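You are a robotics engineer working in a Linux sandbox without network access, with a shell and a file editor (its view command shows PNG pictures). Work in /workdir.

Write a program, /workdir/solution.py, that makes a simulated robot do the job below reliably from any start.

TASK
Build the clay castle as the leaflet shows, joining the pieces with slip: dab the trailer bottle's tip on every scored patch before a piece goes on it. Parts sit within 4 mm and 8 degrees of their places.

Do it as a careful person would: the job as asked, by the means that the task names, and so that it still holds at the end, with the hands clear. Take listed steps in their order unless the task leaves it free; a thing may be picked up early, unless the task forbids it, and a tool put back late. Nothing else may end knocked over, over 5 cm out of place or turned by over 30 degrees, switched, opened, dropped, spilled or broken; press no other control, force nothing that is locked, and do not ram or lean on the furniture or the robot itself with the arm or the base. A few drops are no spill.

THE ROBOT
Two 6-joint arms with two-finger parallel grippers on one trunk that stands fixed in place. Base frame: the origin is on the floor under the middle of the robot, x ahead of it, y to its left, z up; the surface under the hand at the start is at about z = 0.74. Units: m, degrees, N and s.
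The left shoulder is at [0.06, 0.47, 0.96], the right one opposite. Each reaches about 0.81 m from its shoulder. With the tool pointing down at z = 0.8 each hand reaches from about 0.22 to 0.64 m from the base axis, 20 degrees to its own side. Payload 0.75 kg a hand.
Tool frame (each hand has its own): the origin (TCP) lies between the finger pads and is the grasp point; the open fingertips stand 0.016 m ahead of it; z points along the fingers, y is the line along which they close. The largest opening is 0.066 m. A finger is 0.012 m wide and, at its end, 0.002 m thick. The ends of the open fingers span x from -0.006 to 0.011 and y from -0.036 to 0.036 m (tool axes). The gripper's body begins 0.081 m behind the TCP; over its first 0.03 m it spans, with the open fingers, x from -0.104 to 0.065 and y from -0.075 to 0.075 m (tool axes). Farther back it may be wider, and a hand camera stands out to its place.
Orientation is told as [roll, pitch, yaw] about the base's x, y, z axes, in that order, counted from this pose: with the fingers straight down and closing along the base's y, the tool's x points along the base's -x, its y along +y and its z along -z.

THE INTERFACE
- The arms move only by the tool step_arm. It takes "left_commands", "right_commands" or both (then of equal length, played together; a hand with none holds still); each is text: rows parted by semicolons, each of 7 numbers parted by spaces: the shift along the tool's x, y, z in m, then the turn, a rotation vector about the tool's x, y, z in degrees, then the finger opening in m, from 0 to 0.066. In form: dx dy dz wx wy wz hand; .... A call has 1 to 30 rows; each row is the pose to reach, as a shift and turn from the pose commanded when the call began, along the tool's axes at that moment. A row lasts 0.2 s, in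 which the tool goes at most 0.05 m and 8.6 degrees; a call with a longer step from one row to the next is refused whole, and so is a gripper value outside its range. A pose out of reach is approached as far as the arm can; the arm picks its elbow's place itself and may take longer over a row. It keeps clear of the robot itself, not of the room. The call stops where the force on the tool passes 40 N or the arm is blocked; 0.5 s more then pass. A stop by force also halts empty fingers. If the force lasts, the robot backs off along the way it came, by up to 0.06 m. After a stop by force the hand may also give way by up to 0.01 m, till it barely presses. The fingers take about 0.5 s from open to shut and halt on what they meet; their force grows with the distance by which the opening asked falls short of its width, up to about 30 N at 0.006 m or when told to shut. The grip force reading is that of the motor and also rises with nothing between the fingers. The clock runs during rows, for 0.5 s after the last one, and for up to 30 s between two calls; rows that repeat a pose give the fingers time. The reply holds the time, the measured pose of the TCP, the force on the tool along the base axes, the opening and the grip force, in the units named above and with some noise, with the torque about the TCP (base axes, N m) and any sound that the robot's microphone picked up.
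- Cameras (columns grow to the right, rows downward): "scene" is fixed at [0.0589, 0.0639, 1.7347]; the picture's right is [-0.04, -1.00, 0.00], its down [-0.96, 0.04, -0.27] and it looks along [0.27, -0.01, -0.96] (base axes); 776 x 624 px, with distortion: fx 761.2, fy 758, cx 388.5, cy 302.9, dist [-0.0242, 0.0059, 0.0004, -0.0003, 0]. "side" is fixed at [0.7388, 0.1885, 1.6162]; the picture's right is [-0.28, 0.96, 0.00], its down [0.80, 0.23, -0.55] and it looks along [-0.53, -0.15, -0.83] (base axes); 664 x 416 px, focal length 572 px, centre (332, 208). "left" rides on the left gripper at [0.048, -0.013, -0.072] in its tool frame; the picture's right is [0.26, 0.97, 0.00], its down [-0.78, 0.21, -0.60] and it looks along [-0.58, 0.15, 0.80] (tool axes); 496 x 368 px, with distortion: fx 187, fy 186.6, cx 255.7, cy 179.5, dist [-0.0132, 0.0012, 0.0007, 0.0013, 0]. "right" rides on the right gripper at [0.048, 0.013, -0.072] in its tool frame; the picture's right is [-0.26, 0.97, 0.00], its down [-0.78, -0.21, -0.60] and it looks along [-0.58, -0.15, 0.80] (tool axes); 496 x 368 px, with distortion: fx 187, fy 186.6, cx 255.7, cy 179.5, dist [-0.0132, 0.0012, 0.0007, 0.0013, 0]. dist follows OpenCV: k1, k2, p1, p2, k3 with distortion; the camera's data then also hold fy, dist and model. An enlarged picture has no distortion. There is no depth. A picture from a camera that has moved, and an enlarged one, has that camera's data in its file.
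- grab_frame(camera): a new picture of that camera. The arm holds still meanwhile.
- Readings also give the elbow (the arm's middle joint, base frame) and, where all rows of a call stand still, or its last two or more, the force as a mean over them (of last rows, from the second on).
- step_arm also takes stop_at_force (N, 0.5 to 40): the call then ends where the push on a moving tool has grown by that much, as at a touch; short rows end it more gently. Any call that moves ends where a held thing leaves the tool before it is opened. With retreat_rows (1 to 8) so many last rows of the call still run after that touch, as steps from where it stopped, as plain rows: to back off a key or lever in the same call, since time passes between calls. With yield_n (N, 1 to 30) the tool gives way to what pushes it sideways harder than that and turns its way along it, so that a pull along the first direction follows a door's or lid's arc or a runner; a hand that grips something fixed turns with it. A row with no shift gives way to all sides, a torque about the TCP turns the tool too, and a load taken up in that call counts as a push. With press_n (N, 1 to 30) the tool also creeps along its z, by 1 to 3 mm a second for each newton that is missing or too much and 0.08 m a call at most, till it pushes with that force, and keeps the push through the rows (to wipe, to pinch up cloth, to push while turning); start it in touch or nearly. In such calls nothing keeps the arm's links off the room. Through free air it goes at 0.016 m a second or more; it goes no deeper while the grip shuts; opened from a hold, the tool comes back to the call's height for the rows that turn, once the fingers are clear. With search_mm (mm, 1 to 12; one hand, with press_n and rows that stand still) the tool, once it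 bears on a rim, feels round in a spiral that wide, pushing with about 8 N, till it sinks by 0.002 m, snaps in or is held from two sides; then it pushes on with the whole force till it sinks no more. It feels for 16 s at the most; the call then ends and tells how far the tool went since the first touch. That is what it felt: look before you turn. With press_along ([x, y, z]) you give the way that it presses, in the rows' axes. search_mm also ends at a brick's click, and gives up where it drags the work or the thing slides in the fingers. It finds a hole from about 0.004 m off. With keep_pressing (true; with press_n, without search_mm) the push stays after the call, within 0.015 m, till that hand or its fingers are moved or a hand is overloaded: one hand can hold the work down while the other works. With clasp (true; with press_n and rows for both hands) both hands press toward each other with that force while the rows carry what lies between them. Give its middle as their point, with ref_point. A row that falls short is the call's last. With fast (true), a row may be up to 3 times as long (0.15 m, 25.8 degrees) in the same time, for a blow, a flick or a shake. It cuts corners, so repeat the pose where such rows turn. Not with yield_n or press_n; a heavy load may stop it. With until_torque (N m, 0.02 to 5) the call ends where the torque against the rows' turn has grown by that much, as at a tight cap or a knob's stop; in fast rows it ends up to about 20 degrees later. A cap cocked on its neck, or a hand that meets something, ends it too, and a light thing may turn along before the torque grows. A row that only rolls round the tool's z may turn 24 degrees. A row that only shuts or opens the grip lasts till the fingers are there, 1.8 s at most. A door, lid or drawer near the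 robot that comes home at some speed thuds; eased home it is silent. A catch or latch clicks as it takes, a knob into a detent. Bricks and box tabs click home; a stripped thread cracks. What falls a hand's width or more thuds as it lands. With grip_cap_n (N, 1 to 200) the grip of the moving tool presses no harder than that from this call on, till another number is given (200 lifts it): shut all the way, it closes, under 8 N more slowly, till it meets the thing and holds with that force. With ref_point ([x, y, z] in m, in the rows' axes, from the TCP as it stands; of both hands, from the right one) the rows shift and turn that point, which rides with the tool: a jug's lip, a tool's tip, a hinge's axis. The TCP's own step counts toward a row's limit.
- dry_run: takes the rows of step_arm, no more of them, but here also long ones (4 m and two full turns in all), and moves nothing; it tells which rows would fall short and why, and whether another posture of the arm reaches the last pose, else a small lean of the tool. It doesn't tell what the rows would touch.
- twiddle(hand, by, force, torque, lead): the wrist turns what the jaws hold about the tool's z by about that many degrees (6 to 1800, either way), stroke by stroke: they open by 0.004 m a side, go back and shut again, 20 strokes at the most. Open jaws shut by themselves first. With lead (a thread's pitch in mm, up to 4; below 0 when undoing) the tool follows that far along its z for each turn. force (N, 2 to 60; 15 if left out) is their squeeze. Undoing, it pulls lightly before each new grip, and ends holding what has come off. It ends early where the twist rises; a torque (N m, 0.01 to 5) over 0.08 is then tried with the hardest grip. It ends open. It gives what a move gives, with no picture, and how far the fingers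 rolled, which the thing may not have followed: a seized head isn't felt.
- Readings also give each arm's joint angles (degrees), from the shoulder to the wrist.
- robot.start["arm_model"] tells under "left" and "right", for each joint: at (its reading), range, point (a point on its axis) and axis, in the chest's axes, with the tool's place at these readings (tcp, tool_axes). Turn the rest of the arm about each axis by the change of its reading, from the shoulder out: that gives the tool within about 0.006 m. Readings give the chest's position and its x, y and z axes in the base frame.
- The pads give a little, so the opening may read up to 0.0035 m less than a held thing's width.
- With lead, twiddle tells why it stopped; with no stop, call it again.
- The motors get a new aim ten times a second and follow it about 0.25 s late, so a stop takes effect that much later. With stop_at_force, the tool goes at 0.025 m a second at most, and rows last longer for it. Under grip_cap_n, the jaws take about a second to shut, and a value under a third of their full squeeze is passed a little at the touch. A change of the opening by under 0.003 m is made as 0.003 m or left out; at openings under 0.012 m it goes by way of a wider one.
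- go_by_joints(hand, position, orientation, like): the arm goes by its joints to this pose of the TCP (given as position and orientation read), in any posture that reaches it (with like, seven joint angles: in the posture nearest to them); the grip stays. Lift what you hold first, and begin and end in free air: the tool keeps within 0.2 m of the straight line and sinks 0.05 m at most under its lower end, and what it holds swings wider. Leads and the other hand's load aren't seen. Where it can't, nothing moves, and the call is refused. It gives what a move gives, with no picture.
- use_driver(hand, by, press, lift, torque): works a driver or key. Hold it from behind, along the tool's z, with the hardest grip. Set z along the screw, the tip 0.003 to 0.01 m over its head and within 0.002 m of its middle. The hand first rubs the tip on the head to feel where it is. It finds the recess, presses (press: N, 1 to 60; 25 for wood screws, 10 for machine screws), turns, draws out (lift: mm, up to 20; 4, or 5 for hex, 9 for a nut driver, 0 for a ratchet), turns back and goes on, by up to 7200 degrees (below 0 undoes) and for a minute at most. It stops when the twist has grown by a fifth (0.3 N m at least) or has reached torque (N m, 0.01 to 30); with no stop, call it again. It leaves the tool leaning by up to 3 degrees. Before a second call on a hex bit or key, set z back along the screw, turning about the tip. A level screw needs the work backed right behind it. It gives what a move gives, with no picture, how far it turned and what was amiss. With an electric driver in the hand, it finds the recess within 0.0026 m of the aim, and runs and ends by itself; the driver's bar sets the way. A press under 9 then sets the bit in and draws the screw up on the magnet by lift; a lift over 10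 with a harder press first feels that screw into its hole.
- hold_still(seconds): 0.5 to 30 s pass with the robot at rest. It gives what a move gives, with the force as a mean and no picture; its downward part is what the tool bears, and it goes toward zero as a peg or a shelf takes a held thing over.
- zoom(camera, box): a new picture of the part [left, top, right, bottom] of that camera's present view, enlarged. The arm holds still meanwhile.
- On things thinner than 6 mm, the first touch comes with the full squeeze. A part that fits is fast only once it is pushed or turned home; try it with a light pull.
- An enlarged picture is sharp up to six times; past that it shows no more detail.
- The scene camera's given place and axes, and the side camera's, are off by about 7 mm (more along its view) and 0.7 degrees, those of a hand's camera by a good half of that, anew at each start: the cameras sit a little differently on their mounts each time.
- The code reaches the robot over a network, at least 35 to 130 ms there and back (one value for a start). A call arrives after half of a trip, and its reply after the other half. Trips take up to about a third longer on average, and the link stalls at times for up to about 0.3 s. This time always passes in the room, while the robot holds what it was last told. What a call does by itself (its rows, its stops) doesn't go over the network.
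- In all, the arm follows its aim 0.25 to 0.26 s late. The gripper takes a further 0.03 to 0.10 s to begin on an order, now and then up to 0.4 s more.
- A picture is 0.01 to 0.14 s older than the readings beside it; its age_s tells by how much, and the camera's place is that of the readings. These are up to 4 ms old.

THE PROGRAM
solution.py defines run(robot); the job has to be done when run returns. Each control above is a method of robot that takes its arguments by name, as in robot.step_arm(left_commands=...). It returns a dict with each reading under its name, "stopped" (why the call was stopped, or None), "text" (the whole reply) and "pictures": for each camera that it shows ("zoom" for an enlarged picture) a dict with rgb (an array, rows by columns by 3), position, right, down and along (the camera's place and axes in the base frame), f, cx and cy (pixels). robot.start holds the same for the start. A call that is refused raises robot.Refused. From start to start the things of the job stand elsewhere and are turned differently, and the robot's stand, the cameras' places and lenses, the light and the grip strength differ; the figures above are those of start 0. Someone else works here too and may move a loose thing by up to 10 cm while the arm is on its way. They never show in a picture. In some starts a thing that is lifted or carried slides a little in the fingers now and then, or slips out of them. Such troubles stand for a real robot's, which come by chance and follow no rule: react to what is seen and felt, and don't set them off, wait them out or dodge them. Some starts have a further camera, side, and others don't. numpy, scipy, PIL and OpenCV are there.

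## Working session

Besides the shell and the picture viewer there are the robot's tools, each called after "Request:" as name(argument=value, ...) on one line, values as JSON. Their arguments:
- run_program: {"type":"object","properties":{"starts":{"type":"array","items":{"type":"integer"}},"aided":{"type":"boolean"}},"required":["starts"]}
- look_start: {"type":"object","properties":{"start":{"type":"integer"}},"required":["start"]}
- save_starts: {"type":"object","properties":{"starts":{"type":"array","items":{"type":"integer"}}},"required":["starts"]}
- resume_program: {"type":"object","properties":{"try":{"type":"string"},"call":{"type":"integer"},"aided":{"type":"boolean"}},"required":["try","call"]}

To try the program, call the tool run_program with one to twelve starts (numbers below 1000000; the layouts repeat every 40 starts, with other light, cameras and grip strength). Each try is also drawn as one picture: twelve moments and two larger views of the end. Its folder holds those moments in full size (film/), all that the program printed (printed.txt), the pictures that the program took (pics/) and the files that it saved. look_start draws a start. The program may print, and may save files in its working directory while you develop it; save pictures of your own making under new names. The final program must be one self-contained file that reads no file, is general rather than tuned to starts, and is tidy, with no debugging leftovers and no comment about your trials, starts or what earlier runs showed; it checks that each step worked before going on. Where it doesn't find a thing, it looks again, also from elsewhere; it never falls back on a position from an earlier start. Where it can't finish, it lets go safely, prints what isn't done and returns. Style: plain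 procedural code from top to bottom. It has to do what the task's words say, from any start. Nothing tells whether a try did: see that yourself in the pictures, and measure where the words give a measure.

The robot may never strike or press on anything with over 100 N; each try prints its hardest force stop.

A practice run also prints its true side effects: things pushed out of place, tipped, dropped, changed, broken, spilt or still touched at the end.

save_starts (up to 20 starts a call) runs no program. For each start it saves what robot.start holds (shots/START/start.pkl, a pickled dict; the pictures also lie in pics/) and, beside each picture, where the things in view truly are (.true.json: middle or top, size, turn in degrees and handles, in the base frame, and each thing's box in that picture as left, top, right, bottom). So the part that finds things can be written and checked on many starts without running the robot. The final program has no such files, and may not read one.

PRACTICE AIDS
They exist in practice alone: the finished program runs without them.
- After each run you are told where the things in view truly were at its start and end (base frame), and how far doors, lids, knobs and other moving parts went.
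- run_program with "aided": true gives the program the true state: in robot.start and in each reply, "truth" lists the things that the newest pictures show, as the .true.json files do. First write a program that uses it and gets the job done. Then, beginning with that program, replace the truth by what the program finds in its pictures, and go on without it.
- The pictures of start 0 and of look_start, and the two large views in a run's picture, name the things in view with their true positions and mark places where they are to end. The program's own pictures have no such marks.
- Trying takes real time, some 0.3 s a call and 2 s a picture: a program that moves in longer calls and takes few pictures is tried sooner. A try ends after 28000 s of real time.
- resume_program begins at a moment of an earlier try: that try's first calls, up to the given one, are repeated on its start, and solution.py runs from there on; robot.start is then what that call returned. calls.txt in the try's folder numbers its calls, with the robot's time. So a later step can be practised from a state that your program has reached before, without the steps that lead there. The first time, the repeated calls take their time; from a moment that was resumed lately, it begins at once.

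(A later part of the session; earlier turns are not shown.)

View /tmp/a.png

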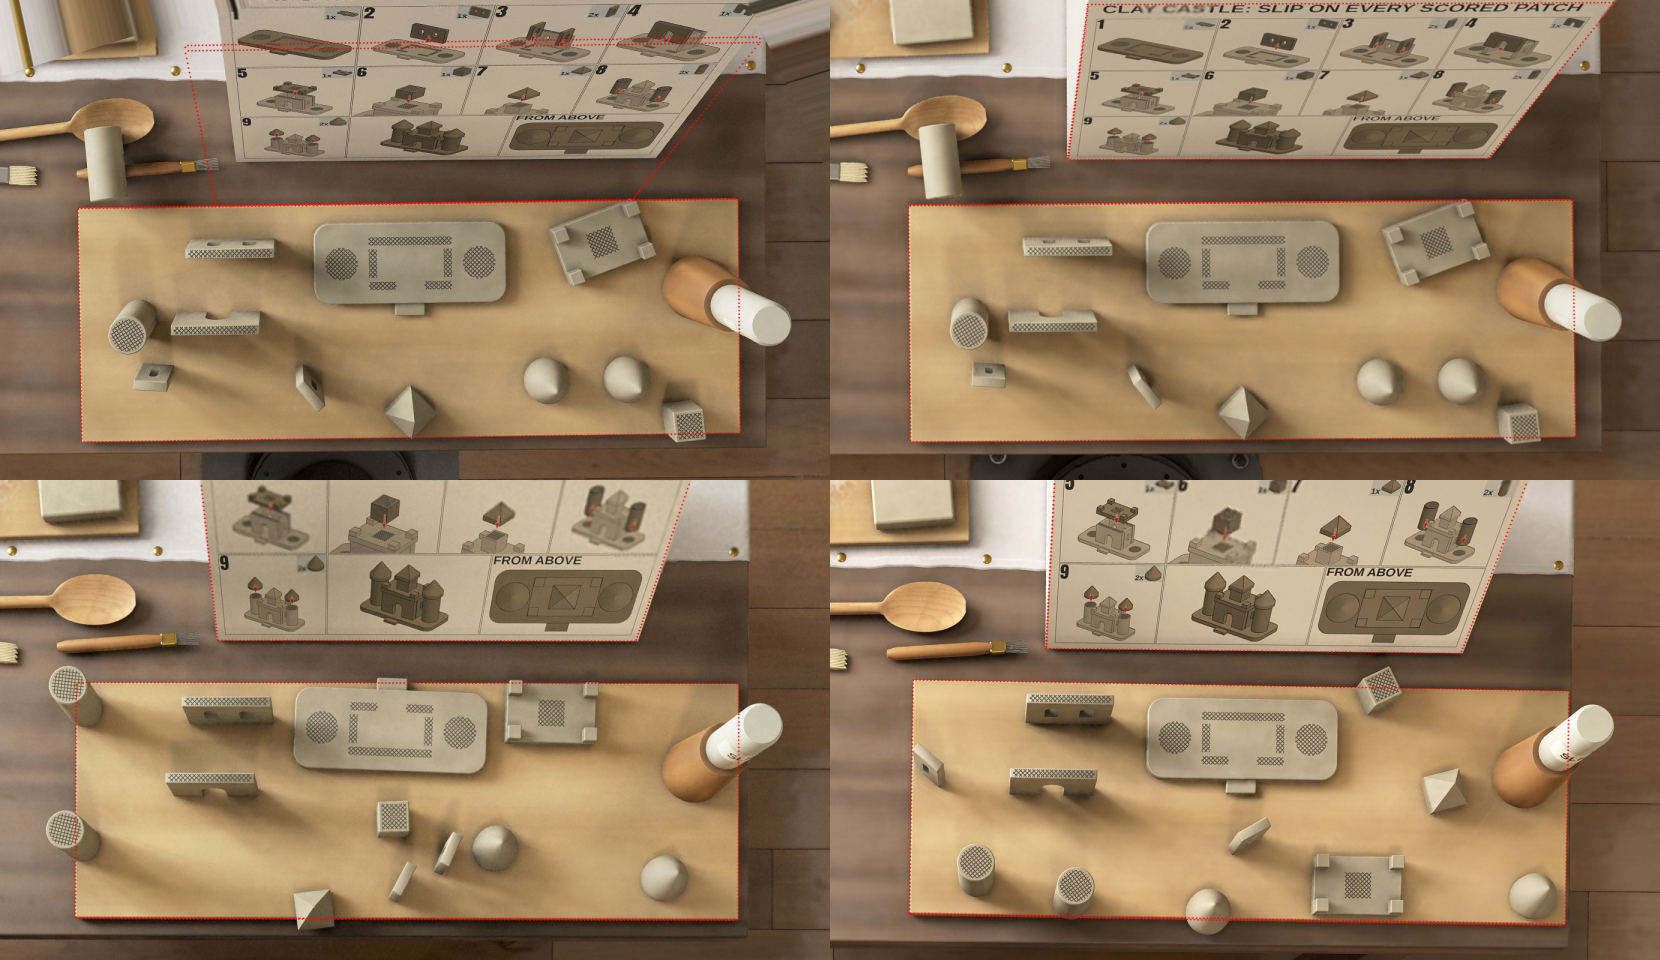

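```bash
cd /workdir; cat /tmp/det.txt | tail -60; pgrep -af python; wc -l dev/p*.py
```

```text
2 38s [] low [('turret', 1.38), ('tower', 1.4)]
0 39s [] low [('short wall', 1.21), ('short wall', 1.26)]
6 28s [] low [('tower', 1.34), ('short wall', 1.36)]
4 30s [] low [('tower', 1.33), ('turret', 1.33)]
9 25s [('short wall', 9, 107, 90)] low [('short wall', 1.12), ('tower', 1.23)]
8 35s [] low [('turret', 1.29), ('tower', 1.43)]
11 33s [('short wall', 11, 0, 0)] low [('short wall', 1.35), ('short wall', 1.39)]
12 28s [] low [('tower', 1.19), ('short wall', 1.25)]
16 27s [] low [('tower', 1.34), ('short wall', 1.34)]
   248 dev/p1_shapes.py
   267 dev/p2_vision.py
   260 dev/p3_survey.py
   186 dev/p4_arm.py
    82 dev/p5_identify.py
   112 dev/p6_travel.py
   208 dev/p7_look.py
   176 dev/p8_locate.py
   204 dev/p9_route.py
   631 dev/pa_build.py
    16 dev/plans.py
  2390 total
```

```bash
cd /workdir/dev; cat p3_survey.py
```

```text
# ---------------------------------------------------------------- the table as the scene camera shows it

FINE, COARSE = 0.6 * MM, 1.2 * MM


def plan_view(eye, low, high, pixel):
    """An empty view from the eye straight down on the rectangle low..high of the board's level."""
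    size = np.round((high - low)[::-1] / pixel).astype(int)
    centre = (high - eye[:2])[::-1] / pixel
    return make_view(np.zeros((size[1], size[0], 3), np.uint8), pose([[0, -1, 0], [-1, 0, 0], [0, 0, -1]], eye),
                     (eye[2] - BOARD_Z) / pixel, *centre)


def lens_of(view):
    return np.array([[view.f, 0, view.centre[0]], [0, view.f, view.centre[1]], [0, 0, 1]])


def paint(target, source, like=None):
    """Draw a view into another from the same place; with like, at that picture's exposure."""
    warp = lens_of(target) @ target.T[:3, :3].T @ source.T[:3, :3] @ np.linalg.inv(lens_of(source))
    size = tuple(int(n) for n in target.size)
    rgb = cv2.warpPerspective(source.rgb, warp, size, borderMode=cv2.BORDER_REPLICATE)
    if like is None:
        target.rgb = rgb
        return
    inside = cv2.warpPerspective(np.full(source.rgb.shape[:2], 255, np.uint8), warp, size) == 255
    x, y, width, height = cv2.boundingRect(inside.astype(np.uint8))
    if width:
        part = np.s_[y:y + height, x:x + width]
        mask = inside[part][..., None]
        wanted, got = (cv2.blur(((image[part] + 1.0) * mask).astype(np.float32), (41, 41)) for image in (like, rgb))
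        np.copyto(target.rgb[part], np.clip(rgb[part] * wanted / np.maximum(got, 1e-3), 0, 255), "unsafe", mask)


def find_board(picture):
    """The board's pose, from its outline in the whole scene picture."""
    view = plan_view(picture.T[:3, 3], np.array([0.0, -0.85]), np.array([0.85, 0.75]), 2.5 * MM)
    paint(view, picture)
    maps, best = edge_maps(view, 2), (0, None)
    for yaw in np.arange(-105, -74.9, 1.0) * DEG:
        board = body("board", pose(rot_z(yaw), (0.4, 0, TABLE_Z)))
        _, pixels, normals = edge_points(view, board, 8)
        places = np.array([(x, y, TABLE_Z) for x in np.arange(0.25, 0.6, 0.004) for y in np.arange(-0.3, 0.2, 0.004)])
        shifts = (project(view, places) - project(view, board.T[:3, 3])).astype(np.float32)
        score = look_up(maps, direction_layer(normals), pixels[:, 0] + shifts[:, :1], pixels[:, 1] + shifts[:, 1:])
        ends = np.abs(normals[:, 0]) > 0.7
        far = ~ends & (pixels[:, 1] < pixels[:, 1].mean())
        score = score[:, ends].mean(1) + 0.8 * score[:, far].mean(1) + 0.4 * score[:, ~ends & ~far].mean(1)
        best = max(best, (score.max(), pose(rot_z(yaw), places[score.argmax()])), key=lambda b: b[0])
    return body("board", best[1])


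def tile_boxes(picture, points):
    """Boxes, each a third of the picture wide and high, that cover these points."""
    size = picture.size // 3
    pixels = project(picture, points)
    pixels = pixels[((pixels > 0) & (pixels < picture.size)).all(1)]
    boxes = []
    while len(pixels):
        left = pixels[:, 0].min()
        top = pixels[pixels[:, 0] < left + size[0] - 16, 1].min()
        corner = np.clip(np.array([left, top], int) - 8, 0, picture.size - size)
        boxes.append([int(n) for n in (*corner, *(corner + size))])
        pixels = pixels[~((pixels >= corner) & (pixels <= corner + size)).all(1)]
    return boxes


def silhouette(view, things):
    mask = np.zeros(view.size[::-1], np.uint8)
    for thing in things:
        for part in thing.shape.parts:
            hull = cv2.convexHull(np.round(8 * project(view, apply(thing.T, part.corners))).astype(np.int32))
            cv2.fillConvexPoly(mask, hull, 1, shift=3)
    return mask


def grown(mask, pixels):
    return cv2.dilate(mask, cv2.getStructuringElement(cv2.MORPH_ELLIPSE, (2 * pixels + 1,) * 2))


def clay_map(view, board):
    """How much each pixel of a plan view has the colour of lit clay rather than that of the board around it
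    (0 to 1); the castle's floor is the sample."""
    colours, inside = cv2.GaussianBlur(channels(view), (0, 0), 1.0), silhouette(view, [board]) > 0
    lit = inside & (colours[..., 0] > np.median(colours[inside, 0]) - 0.4)
    clay = np.median(colours[lit & (colours[..., 1] > np.percentile(colours[lit, 1], 94))], 0)
    bright, hue = np.moveaxis(colours - clay, -1, 0)[:2]
    wood = inside & (hue < -0.13)
    around = cv2.GaussianBlur(hue * wood, (0, 0), 9) / (cv2.GaussianBlur(np.float32(wood), (0, 0), 9) + 1e-3)
    least = np.where(grown(np.uint8(wood), 4), np.clip(around + 0.06, -0.34, -0.17), -0.34)
    return (clay_tint(colours, clay) * np.clip((hue - least) / np.maximum(-0.1 - least, 0.1), 0, 1)
            * np.clip((bright + 1.0) / 0.3, 0, 1))


def off_board(board, point):
    """How far a point lies outside the board's outline (below 0: inside)."""
    return (np.abs(apply(inverse(board.T), point)[:2]) - board.shape.corners.max(0)[:2]).max()


def resting(kind, R, view, pixel, board):
    """The thing turned by R with its middle at this pixel and its lowest corner on the ground."""
    shape = SHAPES[kind]
    drop = -((shape.corners - shape.middle) @ R[2]).min()
    z = drop + (BOARD_Z if off_board(board, onto_level(view, pixel, BOARD_Z + drop)) < 0 else TABLE_Z)
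    return body(kind, pose(R, onto_level(view, pixel, z) - R @ shape.middle))


def lying_faces(kind):
    """The turns from upright that lay a thing flat in another way."""
    side, end, over = rot_x(90 * DEG), rot_y(90 * DEG), rot_x(180 * DEG)
    if "wall" in kind:
        return [side, end]
    return {"roof": [over, side], "cone": [rot_x(124 * DEG)], "spire": [rot_x(126 * DEG)]}.get(kind, [side])


def attitudes(kind, how):
    """Turns that cover the ways a thing can be "upright", "lying" flat or "leaning"."""
    shape = SHAPES[kind]
    if how == "upright":
        count = int(2 * np.pi * max(shape.radius, 0.03) / (5 * MM) / shape.turns) if shape.turns else 1
        return [rot_z(2 * np.pi * k / count / max(shape.turns, 1)) for k in range(count)]
    box = kind not in ("roof", "spire", "cone", "bottle")
    if how == "lying":
        return [rot_z(yaw * DEG) @ R for R in lying_faces(kind) for yaw in range(0, 180 if box else 360, 9)
                if kind != "turret"]
    tilts = np.arange(15, 1 + (45 if kind == "turret" else 90 if box else 135 if kind in ("spire", "cone") else 180), 15)
    rolls = {0: [0], 2: [0, 25, 65, 90, 115, 155], 4: [0, 30, 60]}[shape.turns]
    return [rot_z(yaw * DEG) @ rot_x(tilt * DEG) @ rot_z(roll * DEG) for tilt in tilts for roll in rolls
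            for yaw in range(0, 180 if box and tilt == 90 else 360, 12)]


def seat_spread(thing, shift_mm, turn_deg):
    """How a thing can be off: along its support if it stands flat, else in any way."""
    if thing.flat:
        return spread([shift_mm, shift_mm, 0.15], [0.15, 0.15, turn_deg])
    return spread([shift_mm] * 3, [turn_deg] * 3)


def candidates(survey, kind, seed, how):
    """The best fitting poses of one kind of thing near a pixel of the coarse plan."""
    coarse, shape = survey.coarse, SHAPES[kind]
    reach = int(0.7 * shape.radius / COARSE) + 4
    step = 1 if how == "upright" and reach < 40 else 2
    shifts = np.mgrid[-reach:reach + 1:step, -reach:reach + 1:step].reshape(2, -1).T.astype(np.float32)
    shifts = shifts[np.hypot(*shifts.T) <= reach]
    maps, rough, inner = edge_maps(coarse, 2), [], inner_points(shape, 40)
    for R in attitudes(kind, how):
        thing = resting(kind, R, coarse, seed, survey.board)
        _, pixels, normals = edge_points(coarse, thing, max(4, 0.12 * shape.radius / COARSE), plain=True)
        if len(pixels) > 8:
            inside = project(coarse, apply(thing.T, inner)).astype(np.float32)
            score = look_up(maps, direction_layer(normals), pixels[:, 0] + shifts[:, :1],
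                            pixels[:, 1] + shifts[:, 1:]).mean(1)
            if "stand" not in kind:
                score += 0.4 * look_up(survey.clay[None], 0, inside[:, 0] + shifts[:, :1],
                                       inside[:, 1] + shifts[:, 1:]).mean(1)
            for _ in range(1 if how == "leaning" else 2):
                rough.append((score.max(), R, seed + shifts[score.argmax()]))
                score[np.hypot(*(shifts - shifts[score.argmax()]).T) < 4] = 0
    found = []
    for _, R, pixel in sorted(rough, key=lambda r: -r[0])[:12 if how == "leaning" else 8 if "wall" in kind else 4]:
        thing = resting(kind, R, coarse, pixel, survey.board)
        thing.flat = how != "leaning"
        judge(survey, thing, seat_spread(thing, 2.0, 6.0))
        found.append(thing)
    return found


def judge(survey, thing, factor):
    """Fit a thing to the fine plan; score it by its edges and by how well it covers a clay-coloured area."""
    view = cropped(survey.fine, middle_of(thing), thing.shape.radius + 0.02, FINE)
    fit(view, [thing], [freedom([thing], factor)], [PLATFORM], survey.things, step=3)
    mask = silhouette(survey.coarse, [thing])
    x, y, width, height = cv2.boundingRect(mask)
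    part = np.s_[max(y - 12, 0):y + height + 12, max(x - 12, 0):x + width + 12]
    mask, clay, rest = mask[part], survey.clay[part], survey.explained[part] == 0
    covered = clay[mask > 0].sum()
    beside = clay[(grown(mask, 8) > grown(mask, 1)) & rest].sum()
    colour = 0.4 * covered / max(mask.sum(), 1) + 0.3 * covered / max(covered + 2 * beside, 1)
    on_table = apply(inverse(survey.board.T), middle_of(thing))[1] > -0.125
    thing.score = on_table * (thing.match * thing.seen / (thing.seen + 8) + (0.6 if "stand" in thing.kind else colour))


def halved(view):
    small = cv2.resize(view.rgb[:view.size[1] // 2 * 2, :view.size[0] // 2 * 2], None, fx=0.5, fy=0.5,
                       interpolation=cv2.INTER_AREA)
    return make_view(small, view.T, view.f / 2, *((view.centre - 0.5) / 2))


def prepare_survey(fine, board, leaflet):
    coarse = halved(fine)
    worked = body("board", board.T)
    worked.shape = solid([block((-520, 420), (-145, 225), (0, 9))])
    barred = grown(silhouette(coarse, [leaflet]), 2) | (1 - silhouette(coarse, [worked]))
    return Record(fine=fine, coarse=coarse, board=board, clay=clay_map(coarse, board), barred=barred,
                  explained=barred, things=[])


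def accept(survey, thing):
    survey.things.append(thing)
    survey.explained = survey.explained | grown(silhouette(survey.coarse, [thing]), 2)


def seeds_of(survey):
    """Pixels in the clay-coloured areas that no thing explains yet, each with the size of its area."""
    mask = ((survey.clay > 0.5) & (survey.explained == 0)).astype(np.uint8)
    count, labels, stats, middles = cv2.connectedComponentsWithStats(cv2.morphologyEx(
        cv2.morphologyEx(mask, cv2.MORPH_CLOSE, np.ones((3, 3), np.uint8)), cv2.MORPH_OPEN, np.ones((4, 4), np.uint8)))
    seeds = []
    for label in range(1, count):
        area = stats[label, cv2.CC_STAT_AREA] * COARSE ** 2
        if area > 1.6e-4:
            seeds.append((middles[label], area))
            depth = cv2.distanceTransform((labels == label).astype(np.uint8), cv2.DIST_L2, 3)
            for _ in range(min(int(area / 12e-4), 4)):
                cv2.circle(depth, tuple(int(n) for n in seeds[-1][0]), int(max(depth.max(), 0.022 / COARSE)), 0, -1)
                if depth.max() > 3:
                    seeds.append((np.array(cv2.minMaxLoc(depth)[3], float), area))
    return seeds


def likelihood(survey, thing, how):
    """Things mostly stand on the board, seldom lie far from it, and hardly where a close look found nothing."""
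    outside = off_board(survey.board, middle_of(thing))
    inland = outside < -0.025
    refuted = sum(0.05 + 0.07 * (kind == thing.kind) for kind, point in WORLD.refuted
                  if np.linalg.norm(point - middle_of(thing)) < 0.03)
    return (0.1 * (how == "upright" and inland) - (how == "leaning") * (0.05 + 0.15 * inland)
            - 3 * max(outside - 0.05, 0) - min(refuted, 0.3))


def detect(survey, missing, seeds=None):
    """Look for the missing kinds: first for clear cases that stand, then in any attitude. Gives the things found."""
    found, missing, tried = [], list(missing), {}
    for ways, enough in ((["upright"], 1.15), (["upright", "lying"], 1.1), (["upright", "lying", "leaning"], 1.1),
                         (["upright", "lying", "leaning"], 0.85)):
        pool = []
        for (seed, area), kind, how in itertools.product(seeds or seeds_of(survey), sorted(set(missing)), ways):
            if area > 0.2 * SHAPES[kind].radius ** 2 and (how == "upright" or "stand" not in kind and kind != "floor"):
                key = (*seed.astype(int) // 3, kind, how)
                if key not in tried:
                    tried[key] = candidates(survey, kind, seed, how)
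                    for thing in tried[key]:
                        thing.score += likelihood(survey, thing, how)
                pool += tried[key]
        claimed = survey.explained > survey.barred
        for thing in sorted(pool, key=lambda t: -t.score - 3 * t.shape.radius):
            mask = silhouette(survey.coarse, [thing])
            if thing.kind not in missing or thing.score < enough or not mask.any() or claimed[mask > 0].mean() > 0.45:
                continue
            claimed |= grown(mask, 2) > 0
            if "leaning" in ways or off_board(survey.board, middle_of(thing)) < -0.015 or thing.score > enough + 0.3:
                accept(survey, thing)
                missing.remove(thing.kind)
                found.append(thing)
                thing.rivals = [t.T for t in sorted(pool, key=lambda t: -t.score) if t.kind == thing.kind
                                and np.linalg.norm(middle_of(t) - middle_of(thing)) < 0.02][:6]
    return found
```

```bash
cd /workdir/dev; grep -n "def search" -A38 p2_vision.py; cat p5_identify.py; cat /tmp/d6.py
```

```text
158:def search(view, pixels, normals, flow):
159-    """Random search for the deviation (in standard deviations) that puts most points on edges."""
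160-    flow = flow.astype(np.float32)
161-    layer = direction_layer(normals)
162-    gains, axes = np.linalg.eigh(np.einsum("nik,nil->kl", flow, flow) / len(flow))
163-    gains = np.sqrt(np.maximum(gains, 1e-9))
164-    cells = np.prod(np.maximum(gains / 1.2, 1))
165-    trials = RNG.standard_normal((int(np.clip(60 * cells, 300, 5000)), flow.shape[2])) * 1.3
166-    trials[0] = 0
167-    for blur, jitter in ((4, 3.0), (4, 1.5), (2, 0.9), (2, 0.5), (1, 0)):
168-        if blur > 2 and gains.max() < 1.5:
169-            continue
170-        z = trials.astype(np.float32)
171-        score = look_up(edge_maps(view, blur), layer, pixels[:, 0] + z @ flow[:, 0].T,
172-                        pixels[:, 1] + z @ flow[:, 1].T).mean(1) - 0.004 * (z * z).sum(1)
173-        best = trials[np.argsort(-score)[:25]]
174-        steps = RNG.standard_normal((400, len(gains))) * np.minimum(jitter / gains, 0.6) @ axes.T
175-        trials = np.vstack([best, np.repeat(best, 16, 0) + steps])
176-    return best[0]
177-
178-
179-def nearest_edges(view, pixels, normals, reach):
180-    """For each point the offset along its normal to the likeliest edge, and how clear that edge is."""
181-    offsets = np.arange(-reach - 1.5, reach + 1.6, 0.5, dtype=np.float32)
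182-    line = (pixels[:, None] + offsets[:, None] * normals[:, None]).astype(np.float32)
183-    side = (normals[:, None, ::-1] * [1.3, -1.3]).astype(np.float32)
184-    profile = sum(cv2.remap(channels(view), line + k * side, None, cv2.INTER_LINEAR,
185-                            borderMode=cv2.BORDER_REPLICATE) for k in (-1, 0, 1)) / 3
186-    slope = np.linalg.norm(profile[:, 2:] - profile[:, :-2], axis=2)
187-    left, mid, right = slope[:, :-2], slope[:, 1:-1], slope[:, 2:]
188-    clear = mid ** 2 / (mid ** 2 + 0.035 ** 2) * ((mid >= left) & (mid > right))
189-    liking = clear * np.sqrt(mid / (slope.max(1, keepdims=True) + 1e-6))
190-    pick = np.arange(len(pixels)), (liking * np.exp(-0.5 * (offsets[2:-2] / (0.7 * reach)) ** 2)).argmax(1)
191-    bend = np.minimum(left[pick] - 2 * mid[pick] + right[pick], -1e-6)
192-    return offsets[2:-2][pick[1]] + np.clip(0.25 * (left[pick] - right[pick]) / bend, -0.3, 0.3), clear[pick]
193-
194-
195-def firmness(view, points, normals, on_edge):
196-    """The share of edge points that lie on an edge, among those that fix the worst fixed level direction."""


# ---------------------------------------------------------------- which piece it is, and which way up

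LONG_WALLS = ("window wall", "gate wall")


def give_variants(thing):
    """List what a thing with this outline could be. What stands is taken as the right way up till seen otherwise."""
    turns = [np.eye(3)]
    if "wall" in thing.kind or thing.kind in ("tower", "turret"):
        turns.append(rot_x(np.pi))
    if thing.kind == "turret":
        turns += [turn(angle * DEG) for turn in (rot_x, rot_y) for angle in (90, -90)]
    middle = thing.shape.middle
    kinds = LONG_WALLS[-sum(t.kind in LONG_WALLS for t in WORLD.pieces):] if thing.kind in LONG_WALLS else [thing.kind]
    thing.variants = [Record(kind=kind, turn=pose(R, middle - R @ middle)) for kind in kinds for R in turns]
    for variant in thing.variants:
        variant.odds = (tilt_of(thing.T @ variant.turn) < 10 * DEG) * (1.0 if thing.kind == "turret" else 2.5)
    choose_variant(thing)


def choose_variant(thing):
    thing.variants.sort(key=lambda v: -v.odds)
    best = thing.variants[0]
    thing.kind, thing.shape, thing.T = best.kind, SHAPES[best.kind], thing.T @ best.turn
    back = inverse(best.turn)
    for variant in thing.variants:
        variant.turn = back @ variant.turn
    thing.known = len(thing.variants) == 1 or best.odds - thing.variants[1].odds > 2


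def scoring(view, thing, patch, blockers):
    """How strongly scored a patch looks, point by point (NaN where it is not seen well), and these points."""
    x, y, z, half_x, half_y = patch
    points = apply(thing.T, np.stack(np.meshgrid(x + np.arange(-half_x, half_x, 0.5 * MM),
                                                 y + np.arange(-half_y, half_y, 0.5 * MM), [z]), -1)[:, :, 0])
    pixels = project(view, points).astype(np.float32)
    light = np.log(cv2.remap(view.rgb, pixels, None, cv2.INTER_LINEAR).mean(2).astype(np.float32) + 10)
    strength = np.abs(cv2.GaussianBlur(light, (0, 0), 0.6) - cv2.GaussianBlur(light, (0, 0), 3.5))
    sight = view.T[:3, 3] - points.mean((0, 1))
    distance = np.linalg.norm(sight)
    unseen = hidden(view.T[:3, 3], points.reshape(-1, 3), without(blockers, thing), 1.0 * MM).reshape(strength.shape)
    unseen |= ((pixels < 2) | (pixels > view.size - 3)).any(2)
    unseen |= sight @ thing.T[:3, 2] < 0.22 * distance or distance / view.f > 0.9 * MM
    return np.where(unseen, np.nan, strength), points


def weigh(view, thing, blockers):
    """Add what this picture says for each variant: scoring where it belongs, and the outlines of the openings."""
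    blockers, outlines = without(blockers, thing), []
    sight = view.T[:3, 3] - middle_of(thing)
    distance = np.linalg.norm(sight)
    for variant in thing.variants:
        trial = body(variant.kind, thing.T @ variant.turn)
        trial.known = True
        for patch in trial.shape.scored:
            strength, _ = scoring(view, trial, patch * [1, 1, 1, 0.8, 0.8], blockers)
            if np.isnan(strength).mean() < 0.4:
                variant.odds += np.clip(4.5 * np.log(np.nanmedian(strength) / 0.05 + 1e-6), -3, 3)
        if trial.shape.openings and abs(sight @ trial.T[:3, 1]) > 0.25 * distance:
            points, pixels, normals = edge_points(view, trial, 2.0, (), blockers)
            local = np.abs(apply(inverse(trial.T), points) - trial.shape.middle)
            inner = (local < trial.shape.corners.max(0) - trial.shape.middle - np.array([3, -1, 3]) * MM).all(1)
            offset, clear = nearest_edges(view, pixels[inner], normals[inner], 2.5) if inner.any() else (0, np.zeros(0))
            on_edge = (np.abs(offset) < 1.5) * np.minimum(clear / 0.6, 1)
            outlines.append((on_edge - 0.45).sum() * 2.0 * distance / view.f / (6 * MM))
    for variant, evidence in zip(thing.variants, outlines):
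        variant.odds += max(evidence - max(outlines), -4)
    choose_variant(thing)


def tell_long_walls_apart():
    """One is the gate wall and one the window wall: settle it once their looks differ enough."""
    walls = [t for t in WORLD.pieces if t.kind in LONG_WALLS and not t.lost]
    if len(walls) == 2:
        leads = [np.subtract(*(max([v.odds for v in wall.variants if v.kind == kind], default=-99)
                               for kind in LONG_WALLS)) for wall in walls]
        if abs(leads[0] - leads[1]) > 3.5:
            for wall, kind in zip(walls, LONG_WALLS[::1 if leads[0] > leads[1] else -1]):
                wall.variants = [v for v in wall.variants if v.kind == kind]
                choose_variant(wall)
exec(open('/workdir/dev/rp.py').read())
out=[]
for f in sorted(os.listdir('/workdir/plans'),key=lambda f:(int(f[:-4])%40,int(f[:-4]))):
    s=int(f[:-4]);plan,board,l,lay=cached_plan(s);T0=plan.T
    plan.T=twisted(plan.T,np.r_[RNG.normal(0,1.5,2)*MM,RNG.normal(0,6)*MM,RNG.normal(0,.4,3)*DEG],middle_of(board))
    for view, share in ((halved(plan), 1), (halved(plan), 0.5), (plan, 0.5)):
        view.T, doubt = plan.T, share * spread([2, 2, 10], [0.6, 0.6, 0.5])
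        match = fit(view, [board], [freedom(None, doubt, middle_of(board))], [PLATFORM], wide=view is not plan)
        plan.T = view.T
    c=corners_of(board)[1::2];px=project(plan,c);plan.T=T0;e=np.abs(px-project(plan,c)).max()*.6
    leaflet=body("leaflet", board.T @ pose(None, (0.021, 0.1615, 0)))
    fit(cropped(plan, middle_of(leaflet), 0.35, 1.5 * MM), [leaflet],[freedom([leaflet], spread([12, 3.5, 0], [0, 0, .7]), leaflet.T[:3, 3].copy())])
    t=twist_between(np.eye(4),inverse(board.T)@leaflet.T);out.append('%d:%.1f/%.2f(%.0f %.0f)'%(s,e,match,t[0]/MM,t[1]/MM))
    d=pickle.load(open('/workdir/plans/'+f,'rb'));pickle.dump((*d[:3],leaflet.T,d[4]),open('/workdir/plans/'+f,'wb'))
print(' '.join(out))
```

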